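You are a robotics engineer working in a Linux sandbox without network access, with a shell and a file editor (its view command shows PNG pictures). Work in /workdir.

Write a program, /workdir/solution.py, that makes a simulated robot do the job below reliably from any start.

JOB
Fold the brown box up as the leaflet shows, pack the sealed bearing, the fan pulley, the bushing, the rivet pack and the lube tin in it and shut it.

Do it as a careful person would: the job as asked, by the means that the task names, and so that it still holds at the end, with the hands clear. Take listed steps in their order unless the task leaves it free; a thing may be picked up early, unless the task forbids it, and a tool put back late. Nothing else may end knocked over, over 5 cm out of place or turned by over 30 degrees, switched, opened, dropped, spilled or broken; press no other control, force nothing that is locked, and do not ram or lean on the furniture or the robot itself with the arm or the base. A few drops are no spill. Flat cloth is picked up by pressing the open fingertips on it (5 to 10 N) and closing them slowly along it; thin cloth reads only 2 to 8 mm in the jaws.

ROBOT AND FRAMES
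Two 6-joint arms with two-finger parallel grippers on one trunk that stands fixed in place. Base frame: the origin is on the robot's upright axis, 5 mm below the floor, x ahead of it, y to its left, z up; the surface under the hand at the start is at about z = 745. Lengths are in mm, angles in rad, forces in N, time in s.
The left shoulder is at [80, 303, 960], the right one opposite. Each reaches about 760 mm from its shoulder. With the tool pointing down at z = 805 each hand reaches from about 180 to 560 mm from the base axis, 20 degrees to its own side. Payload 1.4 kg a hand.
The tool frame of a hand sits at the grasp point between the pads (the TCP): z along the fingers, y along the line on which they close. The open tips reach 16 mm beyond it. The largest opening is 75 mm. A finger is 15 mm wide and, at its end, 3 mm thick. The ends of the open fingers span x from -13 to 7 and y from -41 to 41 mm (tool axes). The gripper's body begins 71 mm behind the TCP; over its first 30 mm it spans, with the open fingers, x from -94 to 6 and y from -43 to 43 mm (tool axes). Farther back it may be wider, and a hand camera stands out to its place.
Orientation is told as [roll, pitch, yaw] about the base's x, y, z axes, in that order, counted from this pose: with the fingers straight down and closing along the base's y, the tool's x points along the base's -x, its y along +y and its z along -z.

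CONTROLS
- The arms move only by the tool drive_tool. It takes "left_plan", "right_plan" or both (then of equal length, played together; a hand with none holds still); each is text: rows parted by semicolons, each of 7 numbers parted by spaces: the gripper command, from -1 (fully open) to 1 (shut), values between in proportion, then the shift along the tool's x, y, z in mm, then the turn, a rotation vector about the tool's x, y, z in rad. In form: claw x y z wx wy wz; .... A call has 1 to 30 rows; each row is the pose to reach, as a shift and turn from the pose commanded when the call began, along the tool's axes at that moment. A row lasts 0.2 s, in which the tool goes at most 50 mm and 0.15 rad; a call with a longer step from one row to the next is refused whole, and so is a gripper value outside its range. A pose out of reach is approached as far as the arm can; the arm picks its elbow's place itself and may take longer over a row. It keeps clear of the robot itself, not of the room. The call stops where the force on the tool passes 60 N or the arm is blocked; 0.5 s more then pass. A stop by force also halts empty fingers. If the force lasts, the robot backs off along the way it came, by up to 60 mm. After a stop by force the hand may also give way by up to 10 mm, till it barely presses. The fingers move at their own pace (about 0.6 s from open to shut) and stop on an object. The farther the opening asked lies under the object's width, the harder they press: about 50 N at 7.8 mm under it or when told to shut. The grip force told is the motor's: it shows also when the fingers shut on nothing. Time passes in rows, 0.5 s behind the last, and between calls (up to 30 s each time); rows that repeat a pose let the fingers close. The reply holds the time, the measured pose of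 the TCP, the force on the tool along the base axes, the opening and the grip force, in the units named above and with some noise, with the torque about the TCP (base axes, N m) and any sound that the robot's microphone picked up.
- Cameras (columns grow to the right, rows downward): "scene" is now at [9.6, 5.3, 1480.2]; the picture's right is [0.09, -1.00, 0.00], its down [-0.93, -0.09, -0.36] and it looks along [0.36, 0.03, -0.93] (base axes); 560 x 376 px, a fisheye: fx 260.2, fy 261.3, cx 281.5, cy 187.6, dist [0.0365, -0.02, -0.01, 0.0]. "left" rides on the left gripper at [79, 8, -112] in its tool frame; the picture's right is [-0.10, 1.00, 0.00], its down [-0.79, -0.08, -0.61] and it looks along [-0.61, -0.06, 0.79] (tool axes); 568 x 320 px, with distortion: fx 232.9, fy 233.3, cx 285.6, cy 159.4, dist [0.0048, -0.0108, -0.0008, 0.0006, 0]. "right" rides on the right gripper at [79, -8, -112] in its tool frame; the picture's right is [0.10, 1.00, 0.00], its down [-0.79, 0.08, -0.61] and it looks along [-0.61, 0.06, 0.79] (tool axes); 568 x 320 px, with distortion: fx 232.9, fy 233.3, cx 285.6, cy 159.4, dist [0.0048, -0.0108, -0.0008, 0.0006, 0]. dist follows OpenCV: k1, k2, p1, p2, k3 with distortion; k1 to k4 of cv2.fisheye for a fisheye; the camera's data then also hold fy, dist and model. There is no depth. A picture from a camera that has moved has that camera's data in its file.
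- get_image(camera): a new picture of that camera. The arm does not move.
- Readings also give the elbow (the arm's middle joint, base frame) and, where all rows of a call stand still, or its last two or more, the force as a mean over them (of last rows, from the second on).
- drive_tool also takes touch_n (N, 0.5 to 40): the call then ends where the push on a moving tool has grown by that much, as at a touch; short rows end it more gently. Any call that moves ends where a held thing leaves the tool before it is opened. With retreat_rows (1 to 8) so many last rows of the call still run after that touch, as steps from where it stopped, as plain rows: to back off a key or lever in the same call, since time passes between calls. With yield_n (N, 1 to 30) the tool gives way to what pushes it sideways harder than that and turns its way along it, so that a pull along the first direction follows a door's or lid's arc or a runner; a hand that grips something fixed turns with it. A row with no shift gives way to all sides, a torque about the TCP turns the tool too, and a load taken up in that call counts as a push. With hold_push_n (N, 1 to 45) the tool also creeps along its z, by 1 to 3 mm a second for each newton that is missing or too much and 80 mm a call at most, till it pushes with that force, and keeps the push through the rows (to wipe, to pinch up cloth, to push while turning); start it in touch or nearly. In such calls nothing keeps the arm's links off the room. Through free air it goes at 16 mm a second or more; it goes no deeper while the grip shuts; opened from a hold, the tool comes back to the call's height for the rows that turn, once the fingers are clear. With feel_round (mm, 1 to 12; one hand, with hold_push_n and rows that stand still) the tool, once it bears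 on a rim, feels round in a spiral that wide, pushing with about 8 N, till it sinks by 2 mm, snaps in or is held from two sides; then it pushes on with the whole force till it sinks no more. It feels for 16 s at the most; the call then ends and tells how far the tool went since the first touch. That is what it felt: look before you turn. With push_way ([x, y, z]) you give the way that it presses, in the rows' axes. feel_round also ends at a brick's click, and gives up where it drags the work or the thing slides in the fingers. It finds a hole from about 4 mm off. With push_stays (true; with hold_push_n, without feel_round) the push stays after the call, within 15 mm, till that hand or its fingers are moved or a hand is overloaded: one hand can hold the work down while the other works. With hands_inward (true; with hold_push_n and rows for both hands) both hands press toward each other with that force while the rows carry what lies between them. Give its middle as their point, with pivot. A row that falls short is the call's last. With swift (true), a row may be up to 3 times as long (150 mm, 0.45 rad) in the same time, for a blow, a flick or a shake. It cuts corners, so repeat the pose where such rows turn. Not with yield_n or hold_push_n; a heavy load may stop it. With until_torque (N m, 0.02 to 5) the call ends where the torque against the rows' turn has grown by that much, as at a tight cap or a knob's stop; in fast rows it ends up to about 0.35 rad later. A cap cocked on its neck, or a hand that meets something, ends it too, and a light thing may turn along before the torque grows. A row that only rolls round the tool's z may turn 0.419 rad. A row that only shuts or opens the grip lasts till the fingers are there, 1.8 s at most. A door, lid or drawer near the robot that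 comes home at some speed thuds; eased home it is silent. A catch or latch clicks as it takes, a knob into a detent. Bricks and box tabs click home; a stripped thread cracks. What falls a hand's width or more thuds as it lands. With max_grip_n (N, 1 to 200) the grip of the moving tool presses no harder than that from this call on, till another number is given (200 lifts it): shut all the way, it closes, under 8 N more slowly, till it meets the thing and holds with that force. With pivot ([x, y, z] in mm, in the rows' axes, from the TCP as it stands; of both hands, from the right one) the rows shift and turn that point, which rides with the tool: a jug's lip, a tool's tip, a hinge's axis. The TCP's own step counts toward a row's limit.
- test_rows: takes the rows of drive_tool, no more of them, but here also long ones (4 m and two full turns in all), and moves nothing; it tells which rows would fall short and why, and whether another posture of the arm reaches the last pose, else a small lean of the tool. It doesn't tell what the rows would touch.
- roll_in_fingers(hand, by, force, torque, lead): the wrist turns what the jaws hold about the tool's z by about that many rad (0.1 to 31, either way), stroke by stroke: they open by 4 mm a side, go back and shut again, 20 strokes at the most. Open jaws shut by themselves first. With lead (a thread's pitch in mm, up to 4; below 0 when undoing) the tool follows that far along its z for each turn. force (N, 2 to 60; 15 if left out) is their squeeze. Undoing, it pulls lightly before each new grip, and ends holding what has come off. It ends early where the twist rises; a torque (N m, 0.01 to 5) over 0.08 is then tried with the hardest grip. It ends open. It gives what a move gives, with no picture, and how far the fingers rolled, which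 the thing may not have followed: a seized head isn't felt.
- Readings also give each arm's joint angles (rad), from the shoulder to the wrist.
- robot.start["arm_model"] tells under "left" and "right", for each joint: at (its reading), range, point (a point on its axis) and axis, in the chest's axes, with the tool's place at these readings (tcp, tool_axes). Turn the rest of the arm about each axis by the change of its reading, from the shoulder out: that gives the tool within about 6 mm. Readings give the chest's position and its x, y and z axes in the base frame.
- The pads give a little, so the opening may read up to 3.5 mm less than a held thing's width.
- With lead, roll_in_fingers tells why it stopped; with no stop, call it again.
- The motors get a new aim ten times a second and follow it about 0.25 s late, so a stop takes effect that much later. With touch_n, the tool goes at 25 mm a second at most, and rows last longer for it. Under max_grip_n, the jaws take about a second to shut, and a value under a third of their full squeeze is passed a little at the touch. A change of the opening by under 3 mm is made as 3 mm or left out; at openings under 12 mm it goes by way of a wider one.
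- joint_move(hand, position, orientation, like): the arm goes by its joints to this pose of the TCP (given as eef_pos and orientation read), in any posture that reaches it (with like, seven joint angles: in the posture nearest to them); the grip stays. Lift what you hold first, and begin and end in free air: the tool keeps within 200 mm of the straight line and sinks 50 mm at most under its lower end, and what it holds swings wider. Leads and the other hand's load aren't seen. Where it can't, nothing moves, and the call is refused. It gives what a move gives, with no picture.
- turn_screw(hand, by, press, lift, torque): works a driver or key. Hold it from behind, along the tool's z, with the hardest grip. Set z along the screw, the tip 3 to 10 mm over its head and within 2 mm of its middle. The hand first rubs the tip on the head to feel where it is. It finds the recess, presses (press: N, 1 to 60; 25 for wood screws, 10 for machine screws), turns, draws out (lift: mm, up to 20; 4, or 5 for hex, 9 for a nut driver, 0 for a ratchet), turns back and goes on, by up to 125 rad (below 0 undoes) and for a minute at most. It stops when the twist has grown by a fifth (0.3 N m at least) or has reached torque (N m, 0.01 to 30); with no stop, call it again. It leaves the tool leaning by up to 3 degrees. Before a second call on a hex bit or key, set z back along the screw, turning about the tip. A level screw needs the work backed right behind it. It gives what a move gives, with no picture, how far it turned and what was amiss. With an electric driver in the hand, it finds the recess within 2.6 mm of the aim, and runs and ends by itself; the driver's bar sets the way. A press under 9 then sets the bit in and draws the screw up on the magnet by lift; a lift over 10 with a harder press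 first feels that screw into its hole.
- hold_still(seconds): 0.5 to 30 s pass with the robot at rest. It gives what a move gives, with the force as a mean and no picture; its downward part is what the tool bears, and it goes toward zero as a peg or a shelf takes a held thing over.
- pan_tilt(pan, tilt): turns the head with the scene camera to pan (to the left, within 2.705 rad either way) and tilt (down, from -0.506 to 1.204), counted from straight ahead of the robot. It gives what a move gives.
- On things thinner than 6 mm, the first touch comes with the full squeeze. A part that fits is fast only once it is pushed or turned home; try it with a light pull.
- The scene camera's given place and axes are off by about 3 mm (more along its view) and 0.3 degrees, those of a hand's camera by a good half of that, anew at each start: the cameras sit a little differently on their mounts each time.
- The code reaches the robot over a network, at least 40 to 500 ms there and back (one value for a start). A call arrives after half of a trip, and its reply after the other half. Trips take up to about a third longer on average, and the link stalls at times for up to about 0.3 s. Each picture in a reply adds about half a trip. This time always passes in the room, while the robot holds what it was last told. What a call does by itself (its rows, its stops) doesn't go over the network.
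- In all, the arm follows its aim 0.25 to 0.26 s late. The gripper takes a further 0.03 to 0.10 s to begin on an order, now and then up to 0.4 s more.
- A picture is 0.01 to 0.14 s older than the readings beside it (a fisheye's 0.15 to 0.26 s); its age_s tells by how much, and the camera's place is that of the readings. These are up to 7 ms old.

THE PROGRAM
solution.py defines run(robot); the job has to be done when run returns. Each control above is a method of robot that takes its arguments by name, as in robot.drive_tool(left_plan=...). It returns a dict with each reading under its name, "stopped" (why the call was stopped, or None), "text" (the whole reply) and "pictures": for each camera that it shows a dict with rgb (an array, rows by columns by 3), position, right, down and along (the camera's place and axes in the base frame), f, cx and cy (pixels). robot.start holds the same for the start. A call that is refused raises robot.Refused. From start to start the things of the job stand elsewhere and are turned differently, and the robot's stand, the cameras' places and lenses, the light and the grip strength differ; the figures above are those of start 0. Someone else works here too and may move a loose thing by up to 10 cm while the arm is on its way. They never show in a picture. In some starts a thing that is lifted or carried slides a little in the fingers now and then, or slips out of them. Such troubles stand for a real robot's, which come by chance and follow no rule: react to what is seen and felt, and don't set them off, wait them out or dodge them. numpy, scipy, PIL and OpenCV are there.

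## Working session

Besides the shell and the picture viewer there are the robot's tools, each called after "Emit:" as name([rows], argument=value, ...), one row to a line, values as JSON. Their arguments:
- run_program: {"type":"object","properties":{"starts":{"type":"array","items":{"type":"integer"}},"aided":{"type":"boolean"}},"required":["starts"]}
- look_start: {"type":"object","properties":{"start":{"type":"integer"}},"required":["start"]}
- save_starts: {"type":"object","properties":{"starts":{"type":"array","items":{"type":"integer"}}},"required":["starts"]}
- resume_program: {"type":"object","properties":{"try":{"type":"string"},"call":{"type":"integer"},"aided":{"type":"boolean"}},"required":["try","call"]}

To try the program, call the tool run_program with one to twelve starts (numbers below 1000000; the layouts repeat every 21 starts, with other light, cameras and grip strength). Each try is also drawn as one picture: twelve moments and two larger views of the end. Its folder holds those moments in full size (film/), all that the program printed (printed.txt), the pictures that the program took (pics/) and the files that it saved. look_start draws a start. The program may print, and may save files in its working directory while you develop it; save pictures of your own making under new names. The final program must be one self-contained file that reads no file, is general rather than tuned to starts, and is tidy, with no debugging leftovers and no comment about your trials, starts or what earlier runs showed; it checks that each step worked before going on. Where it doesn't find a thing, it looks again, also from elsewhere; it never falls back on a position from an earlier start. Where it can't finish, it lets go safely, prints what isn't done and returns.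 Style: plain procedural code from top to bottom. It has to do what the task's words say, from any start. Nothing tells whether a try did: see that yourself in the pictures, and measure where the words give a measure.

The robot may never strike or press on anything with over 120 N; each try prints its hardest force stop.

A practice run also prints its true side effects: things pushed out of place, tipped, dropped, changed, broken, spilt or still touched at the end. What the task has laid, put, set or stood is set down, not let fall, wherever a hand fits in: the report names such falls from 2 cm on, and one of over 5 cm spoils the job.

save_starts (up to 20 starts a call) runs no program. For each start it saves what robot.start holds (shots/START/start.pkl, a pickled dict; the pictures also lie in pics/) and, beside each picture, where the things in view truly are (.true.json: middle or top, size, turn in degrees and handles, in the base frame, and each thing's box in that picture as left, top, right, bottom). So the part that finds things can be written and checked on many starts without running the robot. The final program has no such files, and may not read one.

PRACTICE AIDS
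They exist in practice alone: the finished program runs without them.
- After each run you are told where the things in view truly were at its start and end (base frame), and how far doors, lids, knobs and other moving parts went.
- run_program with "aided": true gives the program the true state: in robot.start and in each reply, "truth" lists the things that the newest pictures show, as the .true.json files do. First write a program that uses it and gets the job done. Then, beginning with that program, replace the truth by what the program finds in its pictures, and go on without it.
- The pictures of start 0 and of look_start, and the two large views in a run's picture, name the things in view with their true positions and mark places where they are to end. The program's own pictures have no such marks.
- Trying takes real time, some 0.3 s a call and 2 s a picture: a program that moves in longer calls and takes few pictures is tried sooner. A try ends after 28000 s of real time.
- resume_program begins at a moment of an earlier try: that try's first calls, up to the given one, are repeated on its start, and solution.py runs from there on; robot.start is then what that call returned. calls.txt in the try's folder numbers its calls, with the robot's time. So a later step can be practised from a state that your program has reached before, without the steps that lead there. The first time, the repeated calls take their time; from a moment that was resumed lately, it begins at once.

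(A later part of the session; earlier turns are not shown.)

```bash
cd /workdir && cat src/g_find.py && cat src/g_look.py
```

```text
# ---------------------------------------------------------------- finding the blank and the furniture

def level_grid(middle, half, step):
    """Points of a level rectangle, with x along the rows."""
    counts = np.ceil(np.broadcast_to(half, 2) / step)
    x, y = np.meshgrid(*[step * np.arange(-n, n + 1) for n in counts], indexing="ij")
    return middle + np.stack([x, y, 0 * x], -1)


def correlate(image, kernel):
    return cv2.filter2D(np.float32(image), -1, np.float32(kernel), borderType=cv2.BORDER_CONSTANT)


def best_match(grid, evidence, pattern, yaws):
    """The score, place and yaw at which a square pattern, drawn at the grid's scale, fits best."""
    found, size = [], len(pattern)
    for yaw in yaws:
        turning = cv2.getRotationMatrix2D((size // 2, size // 2), yaw / DEG, 1)
        score = correlate(evidence, cv2.warpAffine(np.float32(pattern), turning, (size, size)))
        found.append((score.max() / np.abs(pattern).sum(), grid.reshape(-1, 3)[score.argmax()], yaw))
    return max(found, key=lambda item: item[0])


def on_blank(points):
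    """Which of these points of the box frame lie over the flat blank."""
    inside = np.zeros(points.shape[:-1], bool)
    for item in PANELS.values():
        outward = cross(np.roll(item.outline, -1, 0) - item.outline, EZ)
        inside |= (points @ outward.T <= dot(item.outline, outward)).all(-1)
    return inside


def room_map(views):
    """The table's level as the head sees it: a grid, its warmth and redness, and where these are known."""
    grid = level_grid(vec(550, 0, world.x[BOX][2]), vec(550, 1100), 4)
    total = sum(sample(np.dstack([view.warmth, view.colour[..., 0], 1 + 0 * view.warmth])
                       * ((view.hidden == 0) & (view.colour.max(-1) > 8))[..., None], project(view, grid))
                for view in views)
    warmth, red, _ = np.moveaxis(total / np.maximum(total[..., 2:], 0.5), -1, 0)
    return grid, warmth, red, total[..., 2] > 0.5


def find_blank(grid, warmth, _, seen):
    shape = np.float32(on_blank(level_grid(80 * EY, 330, 4)))
    evidence = card_votes(warmth) * seen
    score, middle, yaw = best_match(grid, evidence, shape - cv2.GaussianBlur(shape, (0, 0), 3),
                                    np.arange(-90, 270, 2) * DEG)
    log("blank %.2f" % score)  # DEV
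    if score > 0.38:
        world.x[BOX] = *(middle - 80 * blend(EY, -EX, yaw)), yaw
    return score > 0.38


def best_span(positions, votes):
    """The total, the start and the end of the stretch of positions that has the most votes."""
    totals, edges = np.histogram(positions, np.arange(-1600, 1600, 8), weights=votes)
    totals = np.r_[0, np.cumsum(totals - 0.5)]
    end = np.argmax(totals - np.minimum.accumulate(totals))
    start = np.argmin(totals[:end + 1])
    return totals[end] - totals[start], edges[start], edges[end]


def find_furniture(grid, warmth, red, seen):
    """Find the table by the colour around the blank, and the leaflet that stands on it."""
    origin, R = box_pose()
    light = red / np.median(red[seen & (np.abs(warmth) < 0.03)])
    bare = (warmth < 0.07) & (light > 0.33) & (light < 1.4) | on_blank((grid - origin) @ R)
    pale = ~bare & (light > 1)

    x, y, _ = np.moveaxis(level_grid(0, 260, 4), -1, 0)
    pattern = (np.abs(y) < 210) * (x >= 0) * (x < 70) * 2.0 - (np.abs(y) < 250) * (x > -24) * (x < 70)
    score, foot, yaw = best_match(grid, (1.0 * pale - bare) * seen, pattern - pattern.sum() / np.abs(pattern).sum()
                                  * np.abs(pattern), np.arange(-70, 71, 2) * DEG)
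    R = turn(EZ, yaw)
    world.leaflet = [block(foot + R @ vec(87, 0, 125), (153, 222, 3), R @ turn(EY, -55 * DEG)),
                     block(foot + R @ vec(140, 0, 50), (70, 215, 50), R)] if score > 0.65 else []

    front = seen & ~(pale & (np.abs((grid - foot) @ R[:, 1]) < 300) & ((grid - foot) @ R[:, 0] > -10))
    points, votes, fits = grid[front], np.where(bare[front], 1.0, -1.0), []
    for yaw in np.arange(-60, 61) * DEG:
        x, y, _ = (points @ turn(EZ, yaw)).T
        middle = origin @ turn(EZ, yaw)
        _, right, left = best_span(y, votes * (np.abs(x - middle[0]) < 150))
        _, near, far = best_span(x, votes * (y > right) * (y < left))
        total, right, left = best_span(y, votes * (x > near) * (x < far))
        fits.append((total * (left - right > far - near), yaw, near, far, right, left))
    _, yaw, near, far, right, left = max(fits)
    near += 12                                  # the head also sees the face of the near edge
    log("leaflet %.2f" % score, foot[:2], "table", round(yaw / DEG), near, far - near, right, left - right)  # DEV
    R = turn(EZ, yaw)
    world.table = block(R @ vec((near + far) / 2, (right + left) / 2, table_height()),
                        ((far - near) / 2, (left - right) / 2, 0.1), R)
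    walls = [block(R @ vec(500, end, 1000), (1500, 200, 1000), R) for end in (right - 210, left + 210)]
    world.walls = [wall for wall in walls
                   if all(clearance(arm, REST_JOINTS, 75.0, [wall]) > 20 for arm in world.arms)]


# ---------------------------------------------------------------- finding the parts

TABLE_COLOUR, CARD_COLOUR = (105, 120, 140), (150, 115, 75)
# Each part's size, the colour of its sides, the discs or rectangles on its top (width, colour, height over it),
# and the least score of a match.
PARTS = {
    "sealed bearing": (vec(52, 52, 16), (118, 118, 122), [(52, (190, 182, 175), 0), (40, (60, 55, 55), 0),
                                                          (29, (190, 182, 175), 0), (19, (62, 64, 70), 0)], 0.5),
    "fan pulley": (vec(56, 56, 16), (42, 40, 44), [(56, (54, 50, 50), 0), (29, (28, 27, 28), 0),
                                                   (29, (59, 56, 57), 6), (11, (14, 13, 14), 6)], 0.58),
    "bushing": (vec(38, 38, 17), (92, 70, 38), [(38, (160, 115, 60), 0), (20, (45, 35, 25), 0)], 0.58),
    "rivet pack": (vec(62, 40, 21), (120, 40, 38), [((62, 40), (175, 65, 60), 0),
                                                    ((49, 26), (203, 201, 202), 0)], 0.52),
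    "lube tin": (vec(50, 50, 20), (55, 78, 115), [(50, (100, 128, 172), 0), ((37, 19), (195, 193, 203), 0)], 0.56)}


def features(colour):
    """Brightness and two hues, in which light and colour cast are mere offsets."""
    return np.float32(np.log(colour) @ vec((0.17, 1, 0.7), (0.17, 0, -1.4), (0.17, -1, 0.7)))


def edge_field(image, step):
    """The direction of the edges in a picture of features, whichever side is the brighter."""
    along, across = np.gradient(image, step, axis=(0, 1))
    total = dot(along, along) + dot(across, across) + 0.035 ** 2
    return np.dstack([dot(along, along) - dot(across, across), 2 * dot(along, across)]) / total[..., None]


def likeness(image, pattern, area):
    """For each pixel: 1 if the image round it equals the pattern but for an offset, and 0 if it is unrelated."""
    weights, pattern = area / area.sum(), pattern - pattern[area].mean(0)
    mean, own = correlate(image, weights), dot(pattern, pattern)[area].mean()
    spread = correlate(dot(image, image), weights) - dot(mean, mean)
    return 2 * sum(correlate(image[..., k], weights * pattern[..., k]) for k in range(image.shape[2])) / (spread + own)


def part_pattern(name, yaw, scale, step, slant, ground):
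    """How a part looks at the level of its top, seen at a slant, and which pixels belong to it."""
    size, side, layers, _ = PARTS[name]
    grid = level_grid(0, size[0] / 2 + 16 + size[2] * norm(slant), step)[..., :2]
    image, nearest = np.zeros(grid.shape[:2] + (3,)) + ground, np.inf
    for shape, colour, height in [(layers[0][0], side, -share * size[2]) for share in (1, 0.66, 0.33)] + layers:
        points = (grid + height * slant) @ turn(EZ, yaw)[:2, :2] / scale
        outside = norm(points) - shape / 2 if np.isscalar(shape) else (np.abs(points) - vec(*shape) / 2).max(-1)
        image += np.clip(0.5 - outside / step, 0, 1)[..., None] * (colour - image)
        nearest = np.minimum(nearest, outside)
    return features(cv2.GaussianBlur(image, (0, 0), 1.2)), nearest < 8


def match_part(view, name, grid, yaws, scales, slant, ground):
    """For each point of a grid, how well a part fits there, and the yaw and scale at which it does."""
    step, pixels = norm(grid[0, 1] - grid[0, 0]), project(view, grid)
    image, hidden = features(sample(view.colour, pixels, 4)), sample(view.hidden, pixels, 1)
    edges, options, scores = edge_field(image, step), list(product(yaws, scales)), []
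    for yaw, scale in options:
        pattern, area = part_pattern(name, yaw, scale, step, slant, ground)
        scores.append((likeness(image, pattern, area) + likeness(edges, edge_field(pattern, step), area)) / 2)
    return np.max(scores, 0) * (correlate(hidden, area / area.sum()) < 0.3), vec(*options)[np.argmax(scores, 0)]


def yaws_of(name, count):
    return [0.0] if np.isscalar(PARTS[name][2][-1][0]) else np.arange(count) * np.pi / count


def find_part(view, name, near, reach, ground=TABLE_COLOUR, taken=()):
    """The best fit of a part that stands within reach of a point, other than at the places taken."""
    size = PARTS[name][0]
    top, camera = near + size[2] * EZ, camera_pose(view, world.x)[0]
    fine = np.clip(0.7 * norm(camera - top) / view.picture["f"], 1, 2.5)
    yaws, scales = yaws_of(name, 9), [1]
    for step, half in ((2.5, reach), (fine, 5)):
        slant = np.clip((camera - top)[:2] / (camera - near)[2], -1.5, 1.5)
        grid = level_grid(top, half + 65, step)
        scores, options = match_part(view, name, grid, yaws, scales, slant, ground)
        for place in taken:
            scores *= norm(grid - place) > 27
        best = np.unravel_index(np.argmax(scores - (norm(grid - top) > half)), scores.shape)
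        top, (yaw, scale) = grid[best], options[best]
        yaws, scales = yaw + vec(-12, -6, 0, 6, 12) * DEG if len(yaws) > 1 else yaws, (0.93, 1, 1.07)
    return SimpleNamespace(name=name, centre=top - size[2] / 2 * EZ, size=size * [scale, scale, 1], yaw=yaw,
                           score=scores[best])


def places_but(name):
    return [part.centre for part in world.parts.values() if part.name != name]


def least_score(match):
    """How well a match has to fit to be believed."""
    known, least = world.parts.get(match.name), PARTS[match.name][3]
    if known:
        least += 0.2 * (norm(match.centre - known.centre) > 130)
    elif in_box(match.centre) and world.tray_ready:
        least = 0.48
    return least + 0.12 * sum(mistake.name == match.name and norm(match.centre - mistake.centre) < 30
                              for mistake in world.mistakes)


def scan_table(view, names):
    """Look for these parts all over the table, and note where they are."""
    grid = level_grid(vec(480, 0, table_height() + 18), vec(440, 900), 3)
    free = (off_table(grid) < 40) & (sample(covered(view, world.leaflet), project(view, grid)) == 0)
    matches = []
    for name in names:
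        scores = match_part(view, name, grid, yaws_of(name, 4), [1], np.zeros(2), TABLE_COLOUR)[0] * free
        for _ in range(3):
            spot = grid.reshape(-1, 3)[scores.argmax()]
            if scores.max() > 0.3:
                matches.append(find_part(view, name, spot - 18 * EZ, 14))
            scores *= norm(grid - spot) > 35
        if name not in world.parts and world.tray_ready:
            matches.append(find_part(view, name, box_point(0, 0, CARD / 2), 110, CARD_COLOUR, places_but(name)))
    settled = {name: part for name, part in world.parts.items() if name not in names}
    for part in sorted(matches, key=lambda part: (part.name == "sealed bearing", -part.score)):
        if part.name not in settled and part.score > least_score(part) \
                and all(norm(part.centre - item.centre) > 30 for item in settled.values()):
            if part.name not in world.parts or norm(part.centre - world.parts[part.name].centre) > 12: log("saw", part.name, part.centre[:2].round(), "%.2f" % part.score)  # DEV
            settled[part.name] = part
    world.parts.update(settled)
# ---------------------------------------------------------------- looking

def hand_axes(closing, pitch=0.0, down=-EZ):
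    """Tool axes with the jaws along a direction and the body leaning toward the camera's side."""
    z = blend(down, -cross(closing, down), pitch)
    return np.stack([cross(closing, z), closing + 0 * z, z], -1)


def everything_but(arm, *parts):
    return fixed_blocks() + card_blocks() + part_blocks(*parts) + [table_block()] + arm_blocks(other(arm))


def viewpoints(arm, targets, low, high, room):
    """Postures in free air near some points, with the share of these that the hand camera sees."""
    random = np.random.default_rng(1)
    count = 1500
    p = random.choice(targets, count) + random.uniform([-90, -90, low], [90, 90, high], (count, 3))
    R = rot(random.uniform(-0.6, 0.6, (count, 3)) * [1, 1, 0]) \
        @ hand_axes(blend(EY, -EX, random.uniform(-2.2, 2.2, count)), np.full(count, 0.25))
    q = true_joints_for(arm, p, R)
    good = np.nonzero(joint_margin(arm, q) > 0.15)[0]
    good = good[clearance(arm, q[good], 75.0, everything_but(arm)) > room]
    local = ((targets - p[good, None]) @ R[good] - arm.camera[0]) @ arm.camera[1]
    seen = (sample(arm.blind, lens(arm.optics, local), 1) == 0) & (local[..., 2] > 0.5 * norm(local))
    return q[good], seen.mean(1)


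def calibrate(arm, count=8):
    """Find an arm's errors from views of the flat blank in postures as unlike as can be."""
    rim = (np.abs(EDGE_POINTS[:, 0]) > 130) | (np.abs(EDGE_POINTS[:, 1] - 80) > 270)
    targets = card_points(world.x, EDGE_POINTS[rim][::4], EDGE_PANEL[rim][::4])
    views, visited = [], []
    while len(views) < count:
        if len(visited) > 2 * count:
            raise Failed("the %s camera does not show the blank" % arm.hand)
        q, seen = viewpoints(arm, targets, 50, 170, 35 if len(views) > 1 else 75)
        if not len(q):
            break
        novelty = np.min([norm((q - before) * [2, 2, 1.5, 1, 1, 0.6]) for before in visited] or [1], 0)
        visited.append(q[np.argmax(novelty * np.minimum(seen, 0.4 if len(views) > 1 else 1))])
        travel_joints(arm, visited[-1], 75.0)
        view = take_view(arm)
        if fit_view(view):
            views.append(view)
    rest(arm)
    return views


def calibrate_arms():
    before = world.spread.copy()
    scene = take_view()
    fit_view(scene)
    taken = [calibrate(arm) for arm in world.arms]
    world.spread = before
    fit_view(scene)
    for views in filter(None, taken):
        fit_fingertips(views)
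        log("cal", [round(fit_view(view), 2) for view in views])  # DEV


# ---------------------------------------------------------------- following the box

def slab_points():
    """Points round both faces of each panel: place, step to the next point, panel number."""
    found = []
    for item, face in product(PANELS.values(), (-1.2, 1.2)):
        for a, b in zip(item.outline, np.roll(item.outline, -1, 0)):
            count = int(norm(b - a) / 16) + 1
            found += [np.r_[a + k / count * (b - a) + face * EZ, (b - a) / count, item.index] for k in range(count)]
    found = np.array(found)
    return found[:, :3], found[:, 3:6], found[:, 6].astype(int)


SLAB_POINTS, SLAB_STEPS, SLAB_PANEL = slab_points()


def add_evidence(view):
    """Give a view its votes for and against card, and its brightness gradient."""
    held = [block(tool_point(arm, PAD), arm.load.size / 2) for arm in world.arms if arm.load]
    usable = view.hidden + covered(view, part_blocks() + held) == 0
    votes, light = card_votes(view.warmth), cv2.GaussianBlur(np.log(view.colour.sum(-1) + 40), (0, 0), 0.7)
    view.zoom, view.pose = 1 if view.arm else 2, camera_pose(view, world.x)
    view.votes = cv2.resize(np.where(view.over_table, votes, np.minimum(votes, 0)) * usable, None,
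                            fx=view.zoom, fy=view.zoom)
    view.gradient = np.dstack(np.gradient(light)[::-1]) * usable[..., None]
    return view


def silhouette(view, points):
    """The pixels of a view's votes that the card covers."""
    local = (points - view.pose[0]) @ view.pose[1]
    ahead = local[:, 2] > 0.1 * norm(local)
    pixels = np.int32(16 * (view.zoom * (lens(view.picture, local[ahead]) + 0.5) - 0.5))
    mask = np.zeros(view.votes.shape, np.uint8)
    for corners in filter(len, np.split(pixels, np.nonzero(np.diff(SLAB_PANEL[ahead]))[0] + 1)):
        cv2.fillConvexPoly(mask, cv2.convexHull(corners), 1, shift=4)
    return mask


def support(views, states, names=()):
    """How well the views bear out each state, by the card's silhouette and by these panels' free edges."""
    points, scores = card_points(states, SLAB_POINTS, SLAB_PANEL), np.zeros(len(states))
    for view, k in product(views, range(len(states))):
        mask = silhouette(view, points[k])
        scores[k] += cv2.mean(view.votes, mask)[0] * cv2.countNonZero(mask)
    for item in (PANELS[name] for name in names):
        free = (SLAB_PANEL == item.index) & ((SLAB_POINTS + SLAB_STEPS / 2 - item.hinge) @ item.outward > 1)
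        ends = card_points(states, (SLAB_POINTS + SLAB_STEPS)[free], SLAB_PANEL[free])
        for view in views:
            a, b = project(view, points[:, free], view.pose), project(view, ends, view.pose)
            slope = dot(sample(view.gradient, np.linspace(a, b, 5)[1:]), unit(b - a)[..., ::-1] * [1, -1])
            strength = np.minimum(np.abs(slope) / 0.08, 1).mean(0) - 0.15 * (slope != 0).mean(0)
            scores += 2 * dot(strength, np.minimum(norm(b - a), 30))
    return scores


def fit_box(views):
    """Find the box's place and its doubtful angles; returns how well its outline then fits."""
    doubts, expected = world.doubts, world.x.copy()
    for name in ("front wall", "inner wall", "back wall"):
        if 5 * DEG < angle_of(name) < 75 * DEG:
            doubts.setdefault(name, 4 * DEG)                # these go on sinking under their load
    creases, spreads = [crease(name) for name in doubts], vec(*doubts.values())
    steps = np.eye(len(world.x))[POSE + creases] \
        * np.r_[1, 1, 0.4 * DEG, np.full(len(creases), DEG)][:, None]

    def improve(changes):
        states = world.x + np.vstack([0 * world.x, changes])
        surprise = np.log1p(((states - expected)[:, creases] / spreads) ** 2).sum(1)
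        best = np.argmax(support(views, states, doubts) - 50 * surprise - 3 * norm((states - expected)[:, BOX]))
        world.x = states[best]
        return best > 0

    def descend(moves, sizes):
        for size in sizes:
            while improve(size * np.vstack([moves, -moves])):
                pass

    if any(at_rest(arm) for arm in world.arms):             # else one hand keeps the box in its place
        descend(steps[:3], (12, 4, 1.5))
    for step, index, spread in zip(steps[3:], creases, spreads):
        changes = np.arange(-12 * spread, 12 * spread, 2.5 * DEG)
        improve(np.outer(changes[np.abs(world.x[index] + changes - 55 * DEG) < 65 * DEG] / DEG, step))
    descend(np.vstack([steps, np.diff(steps[3:], axis=0)]), (4, 1.5, 0.6))
    found, world.x[POSE] = world.x[POSE], expected[POSE]
    move_box(found)
    world.doubts, agreeing, count = {}, 0, 1
    for view in views:
        mask = silhouette(view, card_points(world.x, SLAB_POINTS, SLAB_PANEL))
        votes = (view.votes * (2.0 * mask - 1))[cv2.morphologyEx(mask, cv2.MORPH_GRADIENT, np.ones((13, 13))) > 0]
        agreeing, count = agreeing + votes.sum(), count + np.abs(votes).sum()
    return agreeing / count


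def doubt_all():
    fixed = FRONT + FRONT_EARS + WALLS[:2] if world.locked else []
    world.doubts = {name: 7 * DEG for name in list(PANELS)[1:] if name not in fixed}


def look(arm=None):
    """Bring the box's state up to date, with the head and one hand or with all three cameras."""
    views = [add_evidence(take_view(camera)) for camera in [None] + ([arm] if arm else world.arms)]
    quality = fit_box(views)
    if quality < 0.7:
        log("POOR %.2f" % quality)  # DEV
        doubt_all()
        quality = fit_box(views)
    compare(quality)  # DEV
    if quality < 0.5:
        raise Failed("the box does not look as it should")
    return views


def loose_parts():
    return [name for name in PARTS if name not in world.packed]


def search_parts():
    """Look for the missing parts with the head, then with the hands where it does not see the table."""
    spots = level_grid(vec(450, 0, table_height()), vec(360, 800), 40).reshape(-1, 3)
    spots = unseen = spots[off_table(spots) < 1]
    for arm in [None] + 4 * world.arms:
        if len(world.parts) == len(PARTS):
            return
        if arm:
            unseen = unseen if len(unseen) > 20 else spots
            near = unseen[norm(unseen - arm.shoulder) < np.minimum(norm(unseen - other(arm).shoulder) + 50, 780)]
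            q, seen = viewpoints(arm, near, 130, 260, 40) if len(near) else ([], [])
            if len(q):
                travel_joints(arm, q[seen.argmax()], 75.0)
        view = take_view(arm)
        scan_table(view, [name for name in PARTS if name not in world.parts])
        origin, R = camera_pose(view, world.x)
        unseen = unseen[(sample(view.hidden, project(view, unseen), 1) > 0) | (unit(unseen - origin) @ R[:, 2] < 0.5)]
        if arm:
            rest(arm)
    if len(world.parts) < len(PARTS):
        raise Failed("not found: " + ", ".join(name for name in PARTS if name not in world.parts))


def survey():
    """Find the blank, the table, the leaflet, the arms' errors and the parts."""
    for arm in world.arms:
        take_control(arm)
    for arm in world.arms:
        rest(arm)
    for pan in (-0.1, 0.5, -0.7):
        call("pan_tilt", pan=pan, tilt=1.08)
        views = []
        for arm in world.arms:
            travel_joints(arm, REST_JOINTS + [0.9, 0, 0, 0, 0, 0])
            views.append(take_view())
            rest(arm)
        if find_blank(*room_map(views)):
            break
    else:
        raise Failed("not found: the flat box")
    find_furniture(*room_map(views))
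    lid_side = np.sign(np.cos(world.x[POSE][2]))
    world.front_arm = world.arms[int(lid_side > 0)]
    world.work_pose = vec(435, -120 * lid_side, (90 - 93 * lid_side) * DEG)
    calibrate_arms()
    find_furniture(*room_map(views))
    search_parts()
```

```bash
cd /workdir && cat runs/089_start56/log.txt | head -60; echo ------; cat runs/089_start59/log.txt | head -60; ls runs/089_start56 runs/089_start56/pics | head -80; cat dev.py
```

```text
blank 0.59
leaflet 0.86 [754. 112.] table -2 260 708 -576 1240
cal [0.9 0.8 0.7 0.9 0.8 0.8 0.7 0.9]
cal [0.8 0.9 0.9 0.8 0.8 0.9 0.9 0.9]
leaflet 0.86 [754. 108.] table -1 260 716 -600 1248
saw bushing [356. -300.] 0.91
saw lube tin [628. 294.] 0.77
saw fan pulley [584. -294.] 0.61
saw rivet pack [448. 443.] 0.80
## 71 end t137
------
blank 0.46
leaflet 0.87 [734. -224.] table -12 308 700 -728 1224
cal [0.8 0.7 0.8 0.6 0.9 0.8 0.8 0.6]
cal [0.6 0.9 0.9 0.8 0.8 0.9 0.7 0.7]
leaflet 0.85 [742. -228.] table -12 308 708 -736 1240
saw rivet pack [419. 141.] 0.82
saw lube tin [658. 30.] 0.79
saw bushing [346. -666.] 0.73
saw sealed bearing [358. -518.] 0.50
## 70 end t143
runs/089_start56:
calls.txt
ck_71.pkl
film
film.png
log.pkl
log.txt
pics
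printed.txt
solution.py

runs/089_start56/pics:
000_left.json
000_left.png
000_right.json
000_right.png
000_scene.json
000_scene.png
008_scene.json
008_scene.png
011_scene.json
011_scene.png
013_scene.json
013_scene.png
015_left.json
015_left.png
018_left.json
018_left.png
020_left.json
020_left.png
023_left.json
023_left.png
025_left.json
025_left.png
028_left.json
028_left.png
030_left.json
030_left.png
033_left.json
033_left.png
037_right.json
037_right.png
039_right.json
039_right.png
042_right.json
042_right.png
045_right.json
045_right.png
047_right.json
047_right.png
050_right.json
050_right.png
052_right.json
052_right.png
055_right.json
055_right.png
057_scene.json
057_scene.png
060_left.json
060_left.png
064_right.json
064_right.png
068_left.json
068_left.png
071_right.json
071_right.png
075_left.json
075_left.png
079_right.json
079_right.png
082_left.json
082_left.png
086_right.json
086_right.png
import glob,os,pickle
D=os.path.dirname(os.path.abspath(__file__))
for f in sorted(glob.glob(D+'/src/*.py')): exec(compile(open(f).read(),f,'exec'))
np.set_printoptions(suppress=True,precision=1,linewidth=200)
SH={'left side':'Ls','right side':'Rs','left front ear':'Lfe','right front ear':'Rfe','left back ear':'Lbe','right back ear':'Rbe','front wall':'F','wall top':'T','inner wall':'I','back wall':'B','lid':'Lid','lid flap':'Fl','left lid wing':'Lw','right lid wing':'Rw'}
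MY={v:k.replace('lid flap','flap').replace('lid wing','wing') for k,v in SH.items()}
def tr(r):
    o={}
    for t in r.get('truth',[]):
        if 'now' in t and t['name'][10:] in SH: o[SH[t['name'][10:]]]=t['now']
        if t['name']=='brown box': o['box']=(*t['centre'],t['yaw'],t['tilt'])
    return o
_seen={}
def trs(r,all=False):
    o=[]
    for k,v in sorted(tr(r).items()):
        v=tuple(int(a) for a in v) if k=='box' else round(v)
        if all or np.abs(np.subtract(_seen.get(k,0),v)).max()>(2 if k=='box' else 1): o.append(f'{k}={v}'.replace(' ','')); _seen[k]=v
    return ' '.join(o)
LOGF=None
def out(*a):
    t=' '.join(' '.join(str(v).split()).replace('[ ','[').replace(', ',',') for v in a)
    if LOGF: LOGF.write(t+'\n'); LOGF.flush()
    else: print(t)
log=lambda *a:out(*[np.array(v) if isinstance(v,list) and v and isinstance(v[0],np.floating) else v for v in a])
def show(a,tag='',t=vec(7,0,16)):
    p,R=tool_pose(a); c,Rb=box_pose()
    I=lambda v:','.join('%d'%round(x) for x in v)
    out(' ',tag,'tip',I(Rb.T@(p+R@t-c)),'F',I(Rb.T@np.array(world.last.get(a.hand+'_contact_force',[0,0,0]))),trs(world.last))
import zlib
def dump(): return zlib.compress(pickle.dumps({k:v for k,v in vars(world).items() if k not in('robot','last')}),1)
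def undump(b): world.strokes={n:[0] for n in PANELS}; vars(world).setdefault('edge_push',3.); vars(world).setdefault('most_push',11.); vars(world).setdefault('locked',False); vars(world).update(pickle.loads(zlib.decompress(b) if b[0]==0x78 else b))
def checkpoint(what):
    if LOGF: open(f'ck_{world.robot.n}.pkl','wb').write(dump())
    out('##',world.robot.n,what,'t%d'%world.robot.t)
def restore(rb,run,n):
    undump(open(glob.glob(f'{D}/runs/{run}*/ck_{n}.pkl')[0],'rb').read()); world.robot=rb; rb.n=n
def snapshot(): return {'world':dump()}
def overlay(view,k=2):
    im=cv2.resize(view.picture['rgb'][...,::-1],None,fx=k,fy=k,interpolation=cv2.INTER_CUBIC)
    cs,_=cv2.findContours(cv2.resize(np.uint8(view.hidden>0),None,fx=k,fy=k),cv2.RETR_LIST,cv2.CHAIN_APPROX_NONE); cv2.drawContours(im,cs,-1,(255,0,255),1)
    e=getattr(view,'edges',None) or visible_edges(view,world.x,camera_pose(view,world.x)); off=getattr(view,'offset',np.zeros(len(e.panel)))
    for p,o,b in zip(e.pixels,off,e.beyond):
        cv2.circle(im,tuple(np.int32(((p+.5)*k-.5)*16)),12,(0,255,0) if abs(o)<1.2 else (0,0,255) if np.isfinite(o) else (255,255,0) if b>=0 else (0,255,255),-1,cv2.LINE_AA,4)
    return im[::-1,::-1].copy() if view.arm else im
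def sheet(ims,n=2,f='v/a.png'):
    h=max(i.shape[0] for i in ims); w=max(i.shape[1] for i in ims); ims=[np.pad(i,((0,h-i.shape[0]),(0,w-i.shape[1]),(0,0))) for i in ims]
    while len(ims)%n: ims.append(ims[0]*0)
    cv2.imwrite(f,np.vstack([np.hstack(ims[i:i+n]) for i in range(0,len(ims),n)]))
def why(task,arms=None,blocks=(),touched=None):
    keys=stack([task[1](*o) for o in task[0]]); p,R,gap,force=keys
    touched=(card_blocks() if touched is None else touched)+[table_block()]
    for a in arms or world.arms:
        q=true_joints_for(a,p,R); m=joint_margin(a,q); c=clearance(a,q,gap,fixed_blocks()+list(blocks),touched)
        push=joint_loads(a,q,force)[1]; s=strain(a,q,push); am=joint_margin(a,q+push/STIFFNESS)
        k=np.argmax(np.minimum.reduce([(m-.05)/.2,(c-2)/20,(1.25-s)/.25,(am-.04)/.15]).min(1)); print(a.hand,np.round(task[0][k],2).tolist(),'jm',m[k].round(2).tolist(),'cl',c[k].round(),'strain',s[k].round(2).tolist(),'aim',am[k].round(2).tolist())

TRUE={}; THINGS={}; FRESH={}; world.clicks=0
def note_truth(r):
    t=tr(r); TRUE.update(t); THINGS.update({t['name']:t for t in r.get('truth',[])})
    if r.get('pictures'): FRESH.update(t)
    else: FRESH.clear()
def part_error(p): return 'err %s'%(p.centre[:2]-THINGS[p.name]['centre'][:2]).round() if p.name in THINGS else ''
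_est={}
def compare(q):
    o=[]
    for k,n in MY.items():
        g=round(world.x[crease(n)]/DEG); t=round(FRESH[k]) if k in FRESH else None; g0,t0=_est.get(k,(0,0))
        if abs(g-g0)>2 or t is not None and abs(t-t0)>3: o.append(f'{k}{g}'+(f'({t})' if t is not None and abs(t-g)>2 else '')); _est[k]=g,t0 if t is None else t
    p=world.x[POSE]*[1,1,1/DEG]
    if np.abs(p-_est.get('p',0)).max()>4: o.append('@%d,%d,%d'%tuple(p.round())); _est['p']=p
    if 'box' in FRESH:
        v=FRESH['box']; e=np.r_[world.x[BOX][:3]-v[:3],wrap(world.x[BOX][3]-v[3]*DEG)/DEG]
        if np.abs(e-_est.get('e',99)).max()>3.5: o.append('err%d,%d,%d,%d'%tuple(e.round())); _est['e']=e
    if o or q<.8: out(' L%d'%world.robot.n,'%.2f'%q,*o)
def state(run,n):
    """offline: the world as it was at the last picture up to call n"""
    import rec
    L=rec.load(glob.glob(D+'/runs/'+run+'*')[0])
    undump([x[3] for x in L[1:] if 'world' in x[3] and x[3]['n']<=n][-1]['world']); return L
def patch():
    """older pickles lack the furniture"""
    if hasattr(world,'furniture'):
        old=bool(world.furniture); del world.furniture; R=turn(EZ,0.03)
        world.table=block((540,0,table_height()),(360,620,.1),R) if old else block((600,0,table_height()),(300,500,.1))
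        foot=vec(650,30,table_height()); world.walls=[]; world.table_warmth=-.1
        world.leaflet=[block(foot + R @ vec(87, 0, 125), (153, 222, 3), R @ turn(EY, -55 * DEG)),block(foot + R @ vec(140, 0, 50), (70, 215, 50), R)]*old
        for a in world.arms: a.table_warmth=-.1
def plan_view(tag='',extra=()):
    k=.26; im=np.full((270,380,3),255,np.uint8); P=lambda p:np.int32(np.stack([190-k*p[...,1],265-k*p[...,0]],-1)*16)
    def rect(b,c,t=1): cv2.polylines(im,[P(b[:3]+(vec((1,1,0),(1,-1,0),(-1,-1,0),(-1,1,0))*b[3:6])@b[7:].reshape(3,3).T)],True,c,t,cv2.LINE_AA,4)
    rect(world.table,(200,120,0)); rect(PLINTH,(0,0,0)); [rect(b,(120,120,120)) for b in world.leaflet[:1]]
    for a in world.arms: cv2.circle(im,tuple(P(a.shoulder)),int(480*k*16),(200,255,200),1,cv2.LINE_AA,4)
    for x,c in [(world.x,(40,100,180))]+[(e,(0,170,0)) for e in extra]:
        for n,it in PANELS.items(): cv2.polylines(im,[P(np.array([panel_point(n,p,x) for p in it.outline]))],True,c,1,cv2.LINE_AA,4)
    for n,p in world.parts.items(): cv2.circle(im,tuple(P(p.centre)),int(p.size[0]/2*k*16),{'s':(130,130,130),'f':(0,0,0),'b':(0,180,220),'r':(0,0,255),'l':(255,0,0)}[n[0]],-1,cv2.LINE_AA,4)
    cv2.putText(im,str(tag),(3,14),0,.5,(0,0,0)); im[0]=im[:,0]=0
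    return im
def restore_at(rb,run,n):
    """the world at any call of an earlier run"""
    import rec
    for name,k,r,note in rec.load(glob.glob(D+'/runs/'+run+'*')[0])[1:]:
        if note['n']>n: break
        if 'world' in note: undump(note['world'])
        for arm in getattr(world,'arms',[]):
            if 'left_eef_pos' in r: read_arm(arm,r)
            if arm.hand+'_plan' in k:
                row=np.array(k[arm.hand+'_plan'].split(';')[-1].split(),float); p,R=chain(arm,arm.command)[:2]
                arm.command=solve_joints(arm,p+R@row[1:4],R@rot(row[4:])); arm.gap=37.5*(1-row[0])
    world.robot=rb; rb.n=n; world.last=rb.start
    for arm in world.arms: arm.aim=here(arm)
def tips(a,tag=''):
    p,R=tool_pose(a); c,Rb=box_pose(); I=lambda v:','.join('%.0f'%x for x in v)
    t=[Rb.T@(p+R@vec(1+6*np.sign(-R[2,0]),s*a.read_gap/2,16)-c) for s in(-1,1)]
    out(tag,*['%s,%.1f'%(I(v[:2]),v[2]) for v in t],'gap',a.read_gap,a.read_grip,'F',I(Rb.T@world.last.get(a.hand+'_contact_force',np.zeros(3))),'T',I(100*Rb.T@world.last.get(a.hand+'_wrist_torque',np.zeros(3))),trs(world.last))
def hem_state(arm,tag):
    t=tr(world.last); p,R=tool_pose(arm); c,Rb=box_pose()
    out(' ',tag,'tip',(Rb.T@(p+R@vec(-5,0,16)-c)+[0,91.5,0]).round(),'rail',(Rb.T@(p+R@RAIL-c)+[0,91.5,0]).round(),'gap',arm.read_gap,arm.read_grip,'F',(Rb.T@world.last.get(arm.hand+'_contact_force',np.zeros(3))).round(),[t.get(k) for k in('F','T','I','Ls')],t.get('box'))

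def panel_point(name, point, x=None):
    shift, R = panel_frames(world.x if x is None else x)[name]
    return shift + world.x[SIZE] * R @ point
def lid_state(front,back,option=None):
    t={x['name']:x for x in world.last.get('truth',[])}
    if 'brown box' not in t: return
    b=t['brown box']; R=turn(EZ,b['yaw']*DEG); c=np.array(b['centre']); I=lambda v:','.join('%.0f'%x for x in v)
    c=c+_est.get('e',np.zeros(3))[:3]
    f=sorted([((tool_point(front,vec(7,s*front.read_gap/2,16))-c)@R)[1:].tolist() for s in(-1,1)])
    out('  ',option,'f',*map(I,f),'F',I((world.last[front.hand+'_contact_force']@R)[1:]),'| b',I(((tool_point(back,vec(-6,0,-4))-c)@R)),'F',I((world.last[back.hand+'_contact_force']@R)[1:]),'| slid %.0f'%((box_pose()[0]-c)@R)[1],*['%s%.0f'%(k,v) for k,v in sorted(tr(world.last).items()) if k in('B','Lid','Fl')])
```

```bash
cd /workdir && cat evparts.py mkparts.py; cat runs/089_start56/printed.txt | head -30; cat rec.py; cat mont.py; cat stub.py; cat exp_full.py
```

```text
import dev,sys
from dev import *
dev.camera_pose=lambda v,x,e=None:v.pose
world.x=None
def views():
    for s in pickle.load(open(D+'/parts.pkl','rb')):
        rgb=s['picture']['rgb']
        yield s,SimpleNamespace(picture=s['picture'],pose=s['pose'],arm=s['cam']!='scene',colour=cv2.GaussianBlur(rgb.astype(np.float32),(0,0),.6)+4,hidden=np.float32(np.unpackbits(s['hidden'])[:rgb.size//3].reshape(rgb.shape[:2])))
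def crop(v,c,txt='',k=80):
    px=project(v,c[None],v.pose)[0]; r=45*v.picture['f']/((c-v.pose[0])@v.pose[1][:,2] if v.arm else norm(c-v.pose[0]))
    g=np.linspace(-r,r,k)*(-1 if v.arm else 1); im=np.uint8(sample(np.float32(v.picture['rgb'][...,::-1]),px+np.stack(np.meshgrid(g,g),-1))).copy()
    cv2.putText(im,txt,(1,10),0,.38,(0,255,255),1); return im
if __name__=='__main__':
    R=[]
    for s,v in views():
        for i in s['items']:
            base=i['c']-PARTS[i['name']][0][2]/2*EZ; d=norm(base-v.pose[0]); sl=norm((v.pose[0]-base)[:2])/(v.pose[0]-base)[2]
            if v.arm and d>330: continue
            f=dev.find_part(v,i['name'],base,14,CARD_COLOUR if i['box'] else TABLE_COLOUR)
            R.append((i['name'],v.arm,i['box'],f.score,norm((f.centre-i['c'])[:2]),sl,crop(v,i['c'],'%.2f %d %.1f'%(f.score,norm((f.centre-i['c'])[:2]),sl))))
    ims=[]
    for n in PARTS:
        for a in(1,0):
            r=sorted([x for x in R if x[0]==n and x[1]==a],key=lambda x:x[3])
            print(n,a,len(r),np.percentile([x[3]*100 for x in r],[0,10,25,50]),'err',np.percentile([x[4] for x in r],[50,90,100]))
            r=r[:20 if a else 0]; ims+=[x[6] for x in r]+[np.zeros((80,80,3),np.uint8)]*(20*a-len(r))
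    sheet(ims,20)
"""dataset of part sightings -> parts.pkl"""
from data import *
import sys
S=[]
for d in sorted(sum([glob.glob(f'runs/{a}*') for a in sys.argv[1:]],[])):
    last={}
    try:
      for n,v,T in run_views(d):
        if not hasattr(world,'work_pose'): continue
        pose=camera_pose(v,world.x); items=[]
        for t in world.last.get('truth',[]):
            if t['name'] not in NAMES: continue
            c=vec(*t['centre']); c[2]=table_height()+PARTS[t['name']][0][2]/2+3*in_box(c)
            px=project(v,c+outline_of(SimpleNamespace(size=PARTS[t['name']][0]),0))
            if sample(v.hidden,px,1).mean()>.2 or ((c-pose[0])@pose[1])[2]<0.4*norm(c-pose[0]): continue
            ray=np.linspace(c+8*EZ,pose[0],200)
            if distance(ray[1:],card_blocks()).min()<0.5: continue
            key=(t['name'],v.arm and v.arm.hand); sig=np.r_[c,pose[0]/3,world.x[POSE][:2]/4]
            if any(norm(sig-s)<15 for s in last.get(key,[])): continue
            last.setdefault(key,[]).append(sig)
            items.append(dict(name=t['name'],c=c,yaw=t['yaw']*DEG,size=t.get('size'),box=bool(in_box(c))))
        if items: S.append(dict(run=d[5:],n=n,picture=v.picture,pose=pose,hidden=np.packbits(v.hidden>0),cam=v.arm.hand if v.arm else 'scene',items=items,others=[vec(*T[k]['centre']) for k in NAMES if k in T]))
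    except Exception as e: print(d,repr(e))
pickle.dump(S,open('parts.pkl','wb'))
import collections
print(collections.Counter((i['name'],s['cam']=='scene',i['box']) for s in S for i in s['items']))
Stopped, not found: sealed bearing. Not done: finding the things, folding the sides and ears, folding the front wall, folding the back wall and lid, packing the parts, shutting the box.
import pickle,time
class Rec:
    def __init__(s,robot):
        s.r=robot; s.start=robot.start; s.Refused=robot.Refused; s.f=open('log.pkl','wb'); s.note={}; s.n=0; s.t=0
        pickle.dump(('start',{},robot.start,{}),s.f)
    def __getattr__(s,name):
        fn=getattr(s.r,name)
        def g(**k):
            t=time.time(); r=fn(**k); s.n+=1; s.t=r.get('time',s.t)
            pickle.dump((name,k,r,dict(s.note,wall=time.time()-t,n=s.n)),s.f); s.f.flush(); s.note={}
            return r
        return g
def load(d):
    L=[]
    with open(d+'/log.pkl','rb') as f:
        while True:
            try: L.append(pickle.load(f))
            except EOFError: return L
import sys,cv2,glob,numpy as np
d=sys.argv[1]
if not d.startswith('runs'): d=sorted(glob.glob(f'runs/{d}*'))[-1]
sel=sys.argv[2:]; fs=sorted(glob.glob(d+'/pics/*.png'),key=lambda f:int(f.split('/')[-1].split('_')[0]))
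if sel and ':' in sel[0]:
    a=[int(v) if v else None for v in sel[0].split(':')]
    fs=[f for f in fs if len(sel)<2 or sel[1] in f.split('/')[-1]][slice(*a)]
elif sel: fs=[f for f in fs if str(int(f.split('/')[-1].split('_')[0])) in sel]
ims=[]
for f in fs:
    im=cv2.imread(f)
    im=cv2.resize(im[70:250,120:440],(568,320),interpolation=cv2.INTER_CUBIC) if 'scene' in f else im[::-1,::-1].copy()
    cv2.putText(im,f.split('/')[-1][:-4],(4,16),0,.5,(0,255,255),1); ims.append(im)
n=3 if len(ims)>4 else 2
while len(ims)%n: ims.append(ims[0]*0)
cv2.imwrite('v/a.png',np.vstack([np.hstack(ims[i:i+n]) for i in range(0,len(ims),n)]))
import sys,traceback
sys.path.insert(0,'/workdir')
import rec, exp, dev
def run(robot):
    dev.LOGF=open('log.txt','w')
    try: exp.run(rec.Rec(robot))
    except Exception as e:
        t=('EXC',repr(e),[f'{f.name}:{f.lineno}' for f in traceback.extract_tb(e.__traceback__)[1:]]); print(*t); dev.out(*t)
import dev
from dev import *
def run(rb): dev.run(rb); checkpoint('end')
```

```bash
cd /workdir && python - <<'E'
import cv2,numpy as np
ims=[]
for r,ns in (('089_start56',['057_scene','064_right','071_right']),('089_start59',None)):
    import glob
    fs=sorted(glob.glob(f'runs/{r}/pics/*.png'))
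    print([f.split('/')[-1] for f in fs[-10:]])
E
```

```text
['055_right.png', '057_scene.png', '060_left.png', '064_right.png', '068_left.png', '071_right.png', '075_left.png', '079_right.png', '082_left.png', '086_right.png']
['057_right.png', '060_scene.png', '061_left.png', '064_right.png', '068_left.png', '071_right.png', '075_left.png', '079_right.png', '082_left.png', '086_right.png']
```

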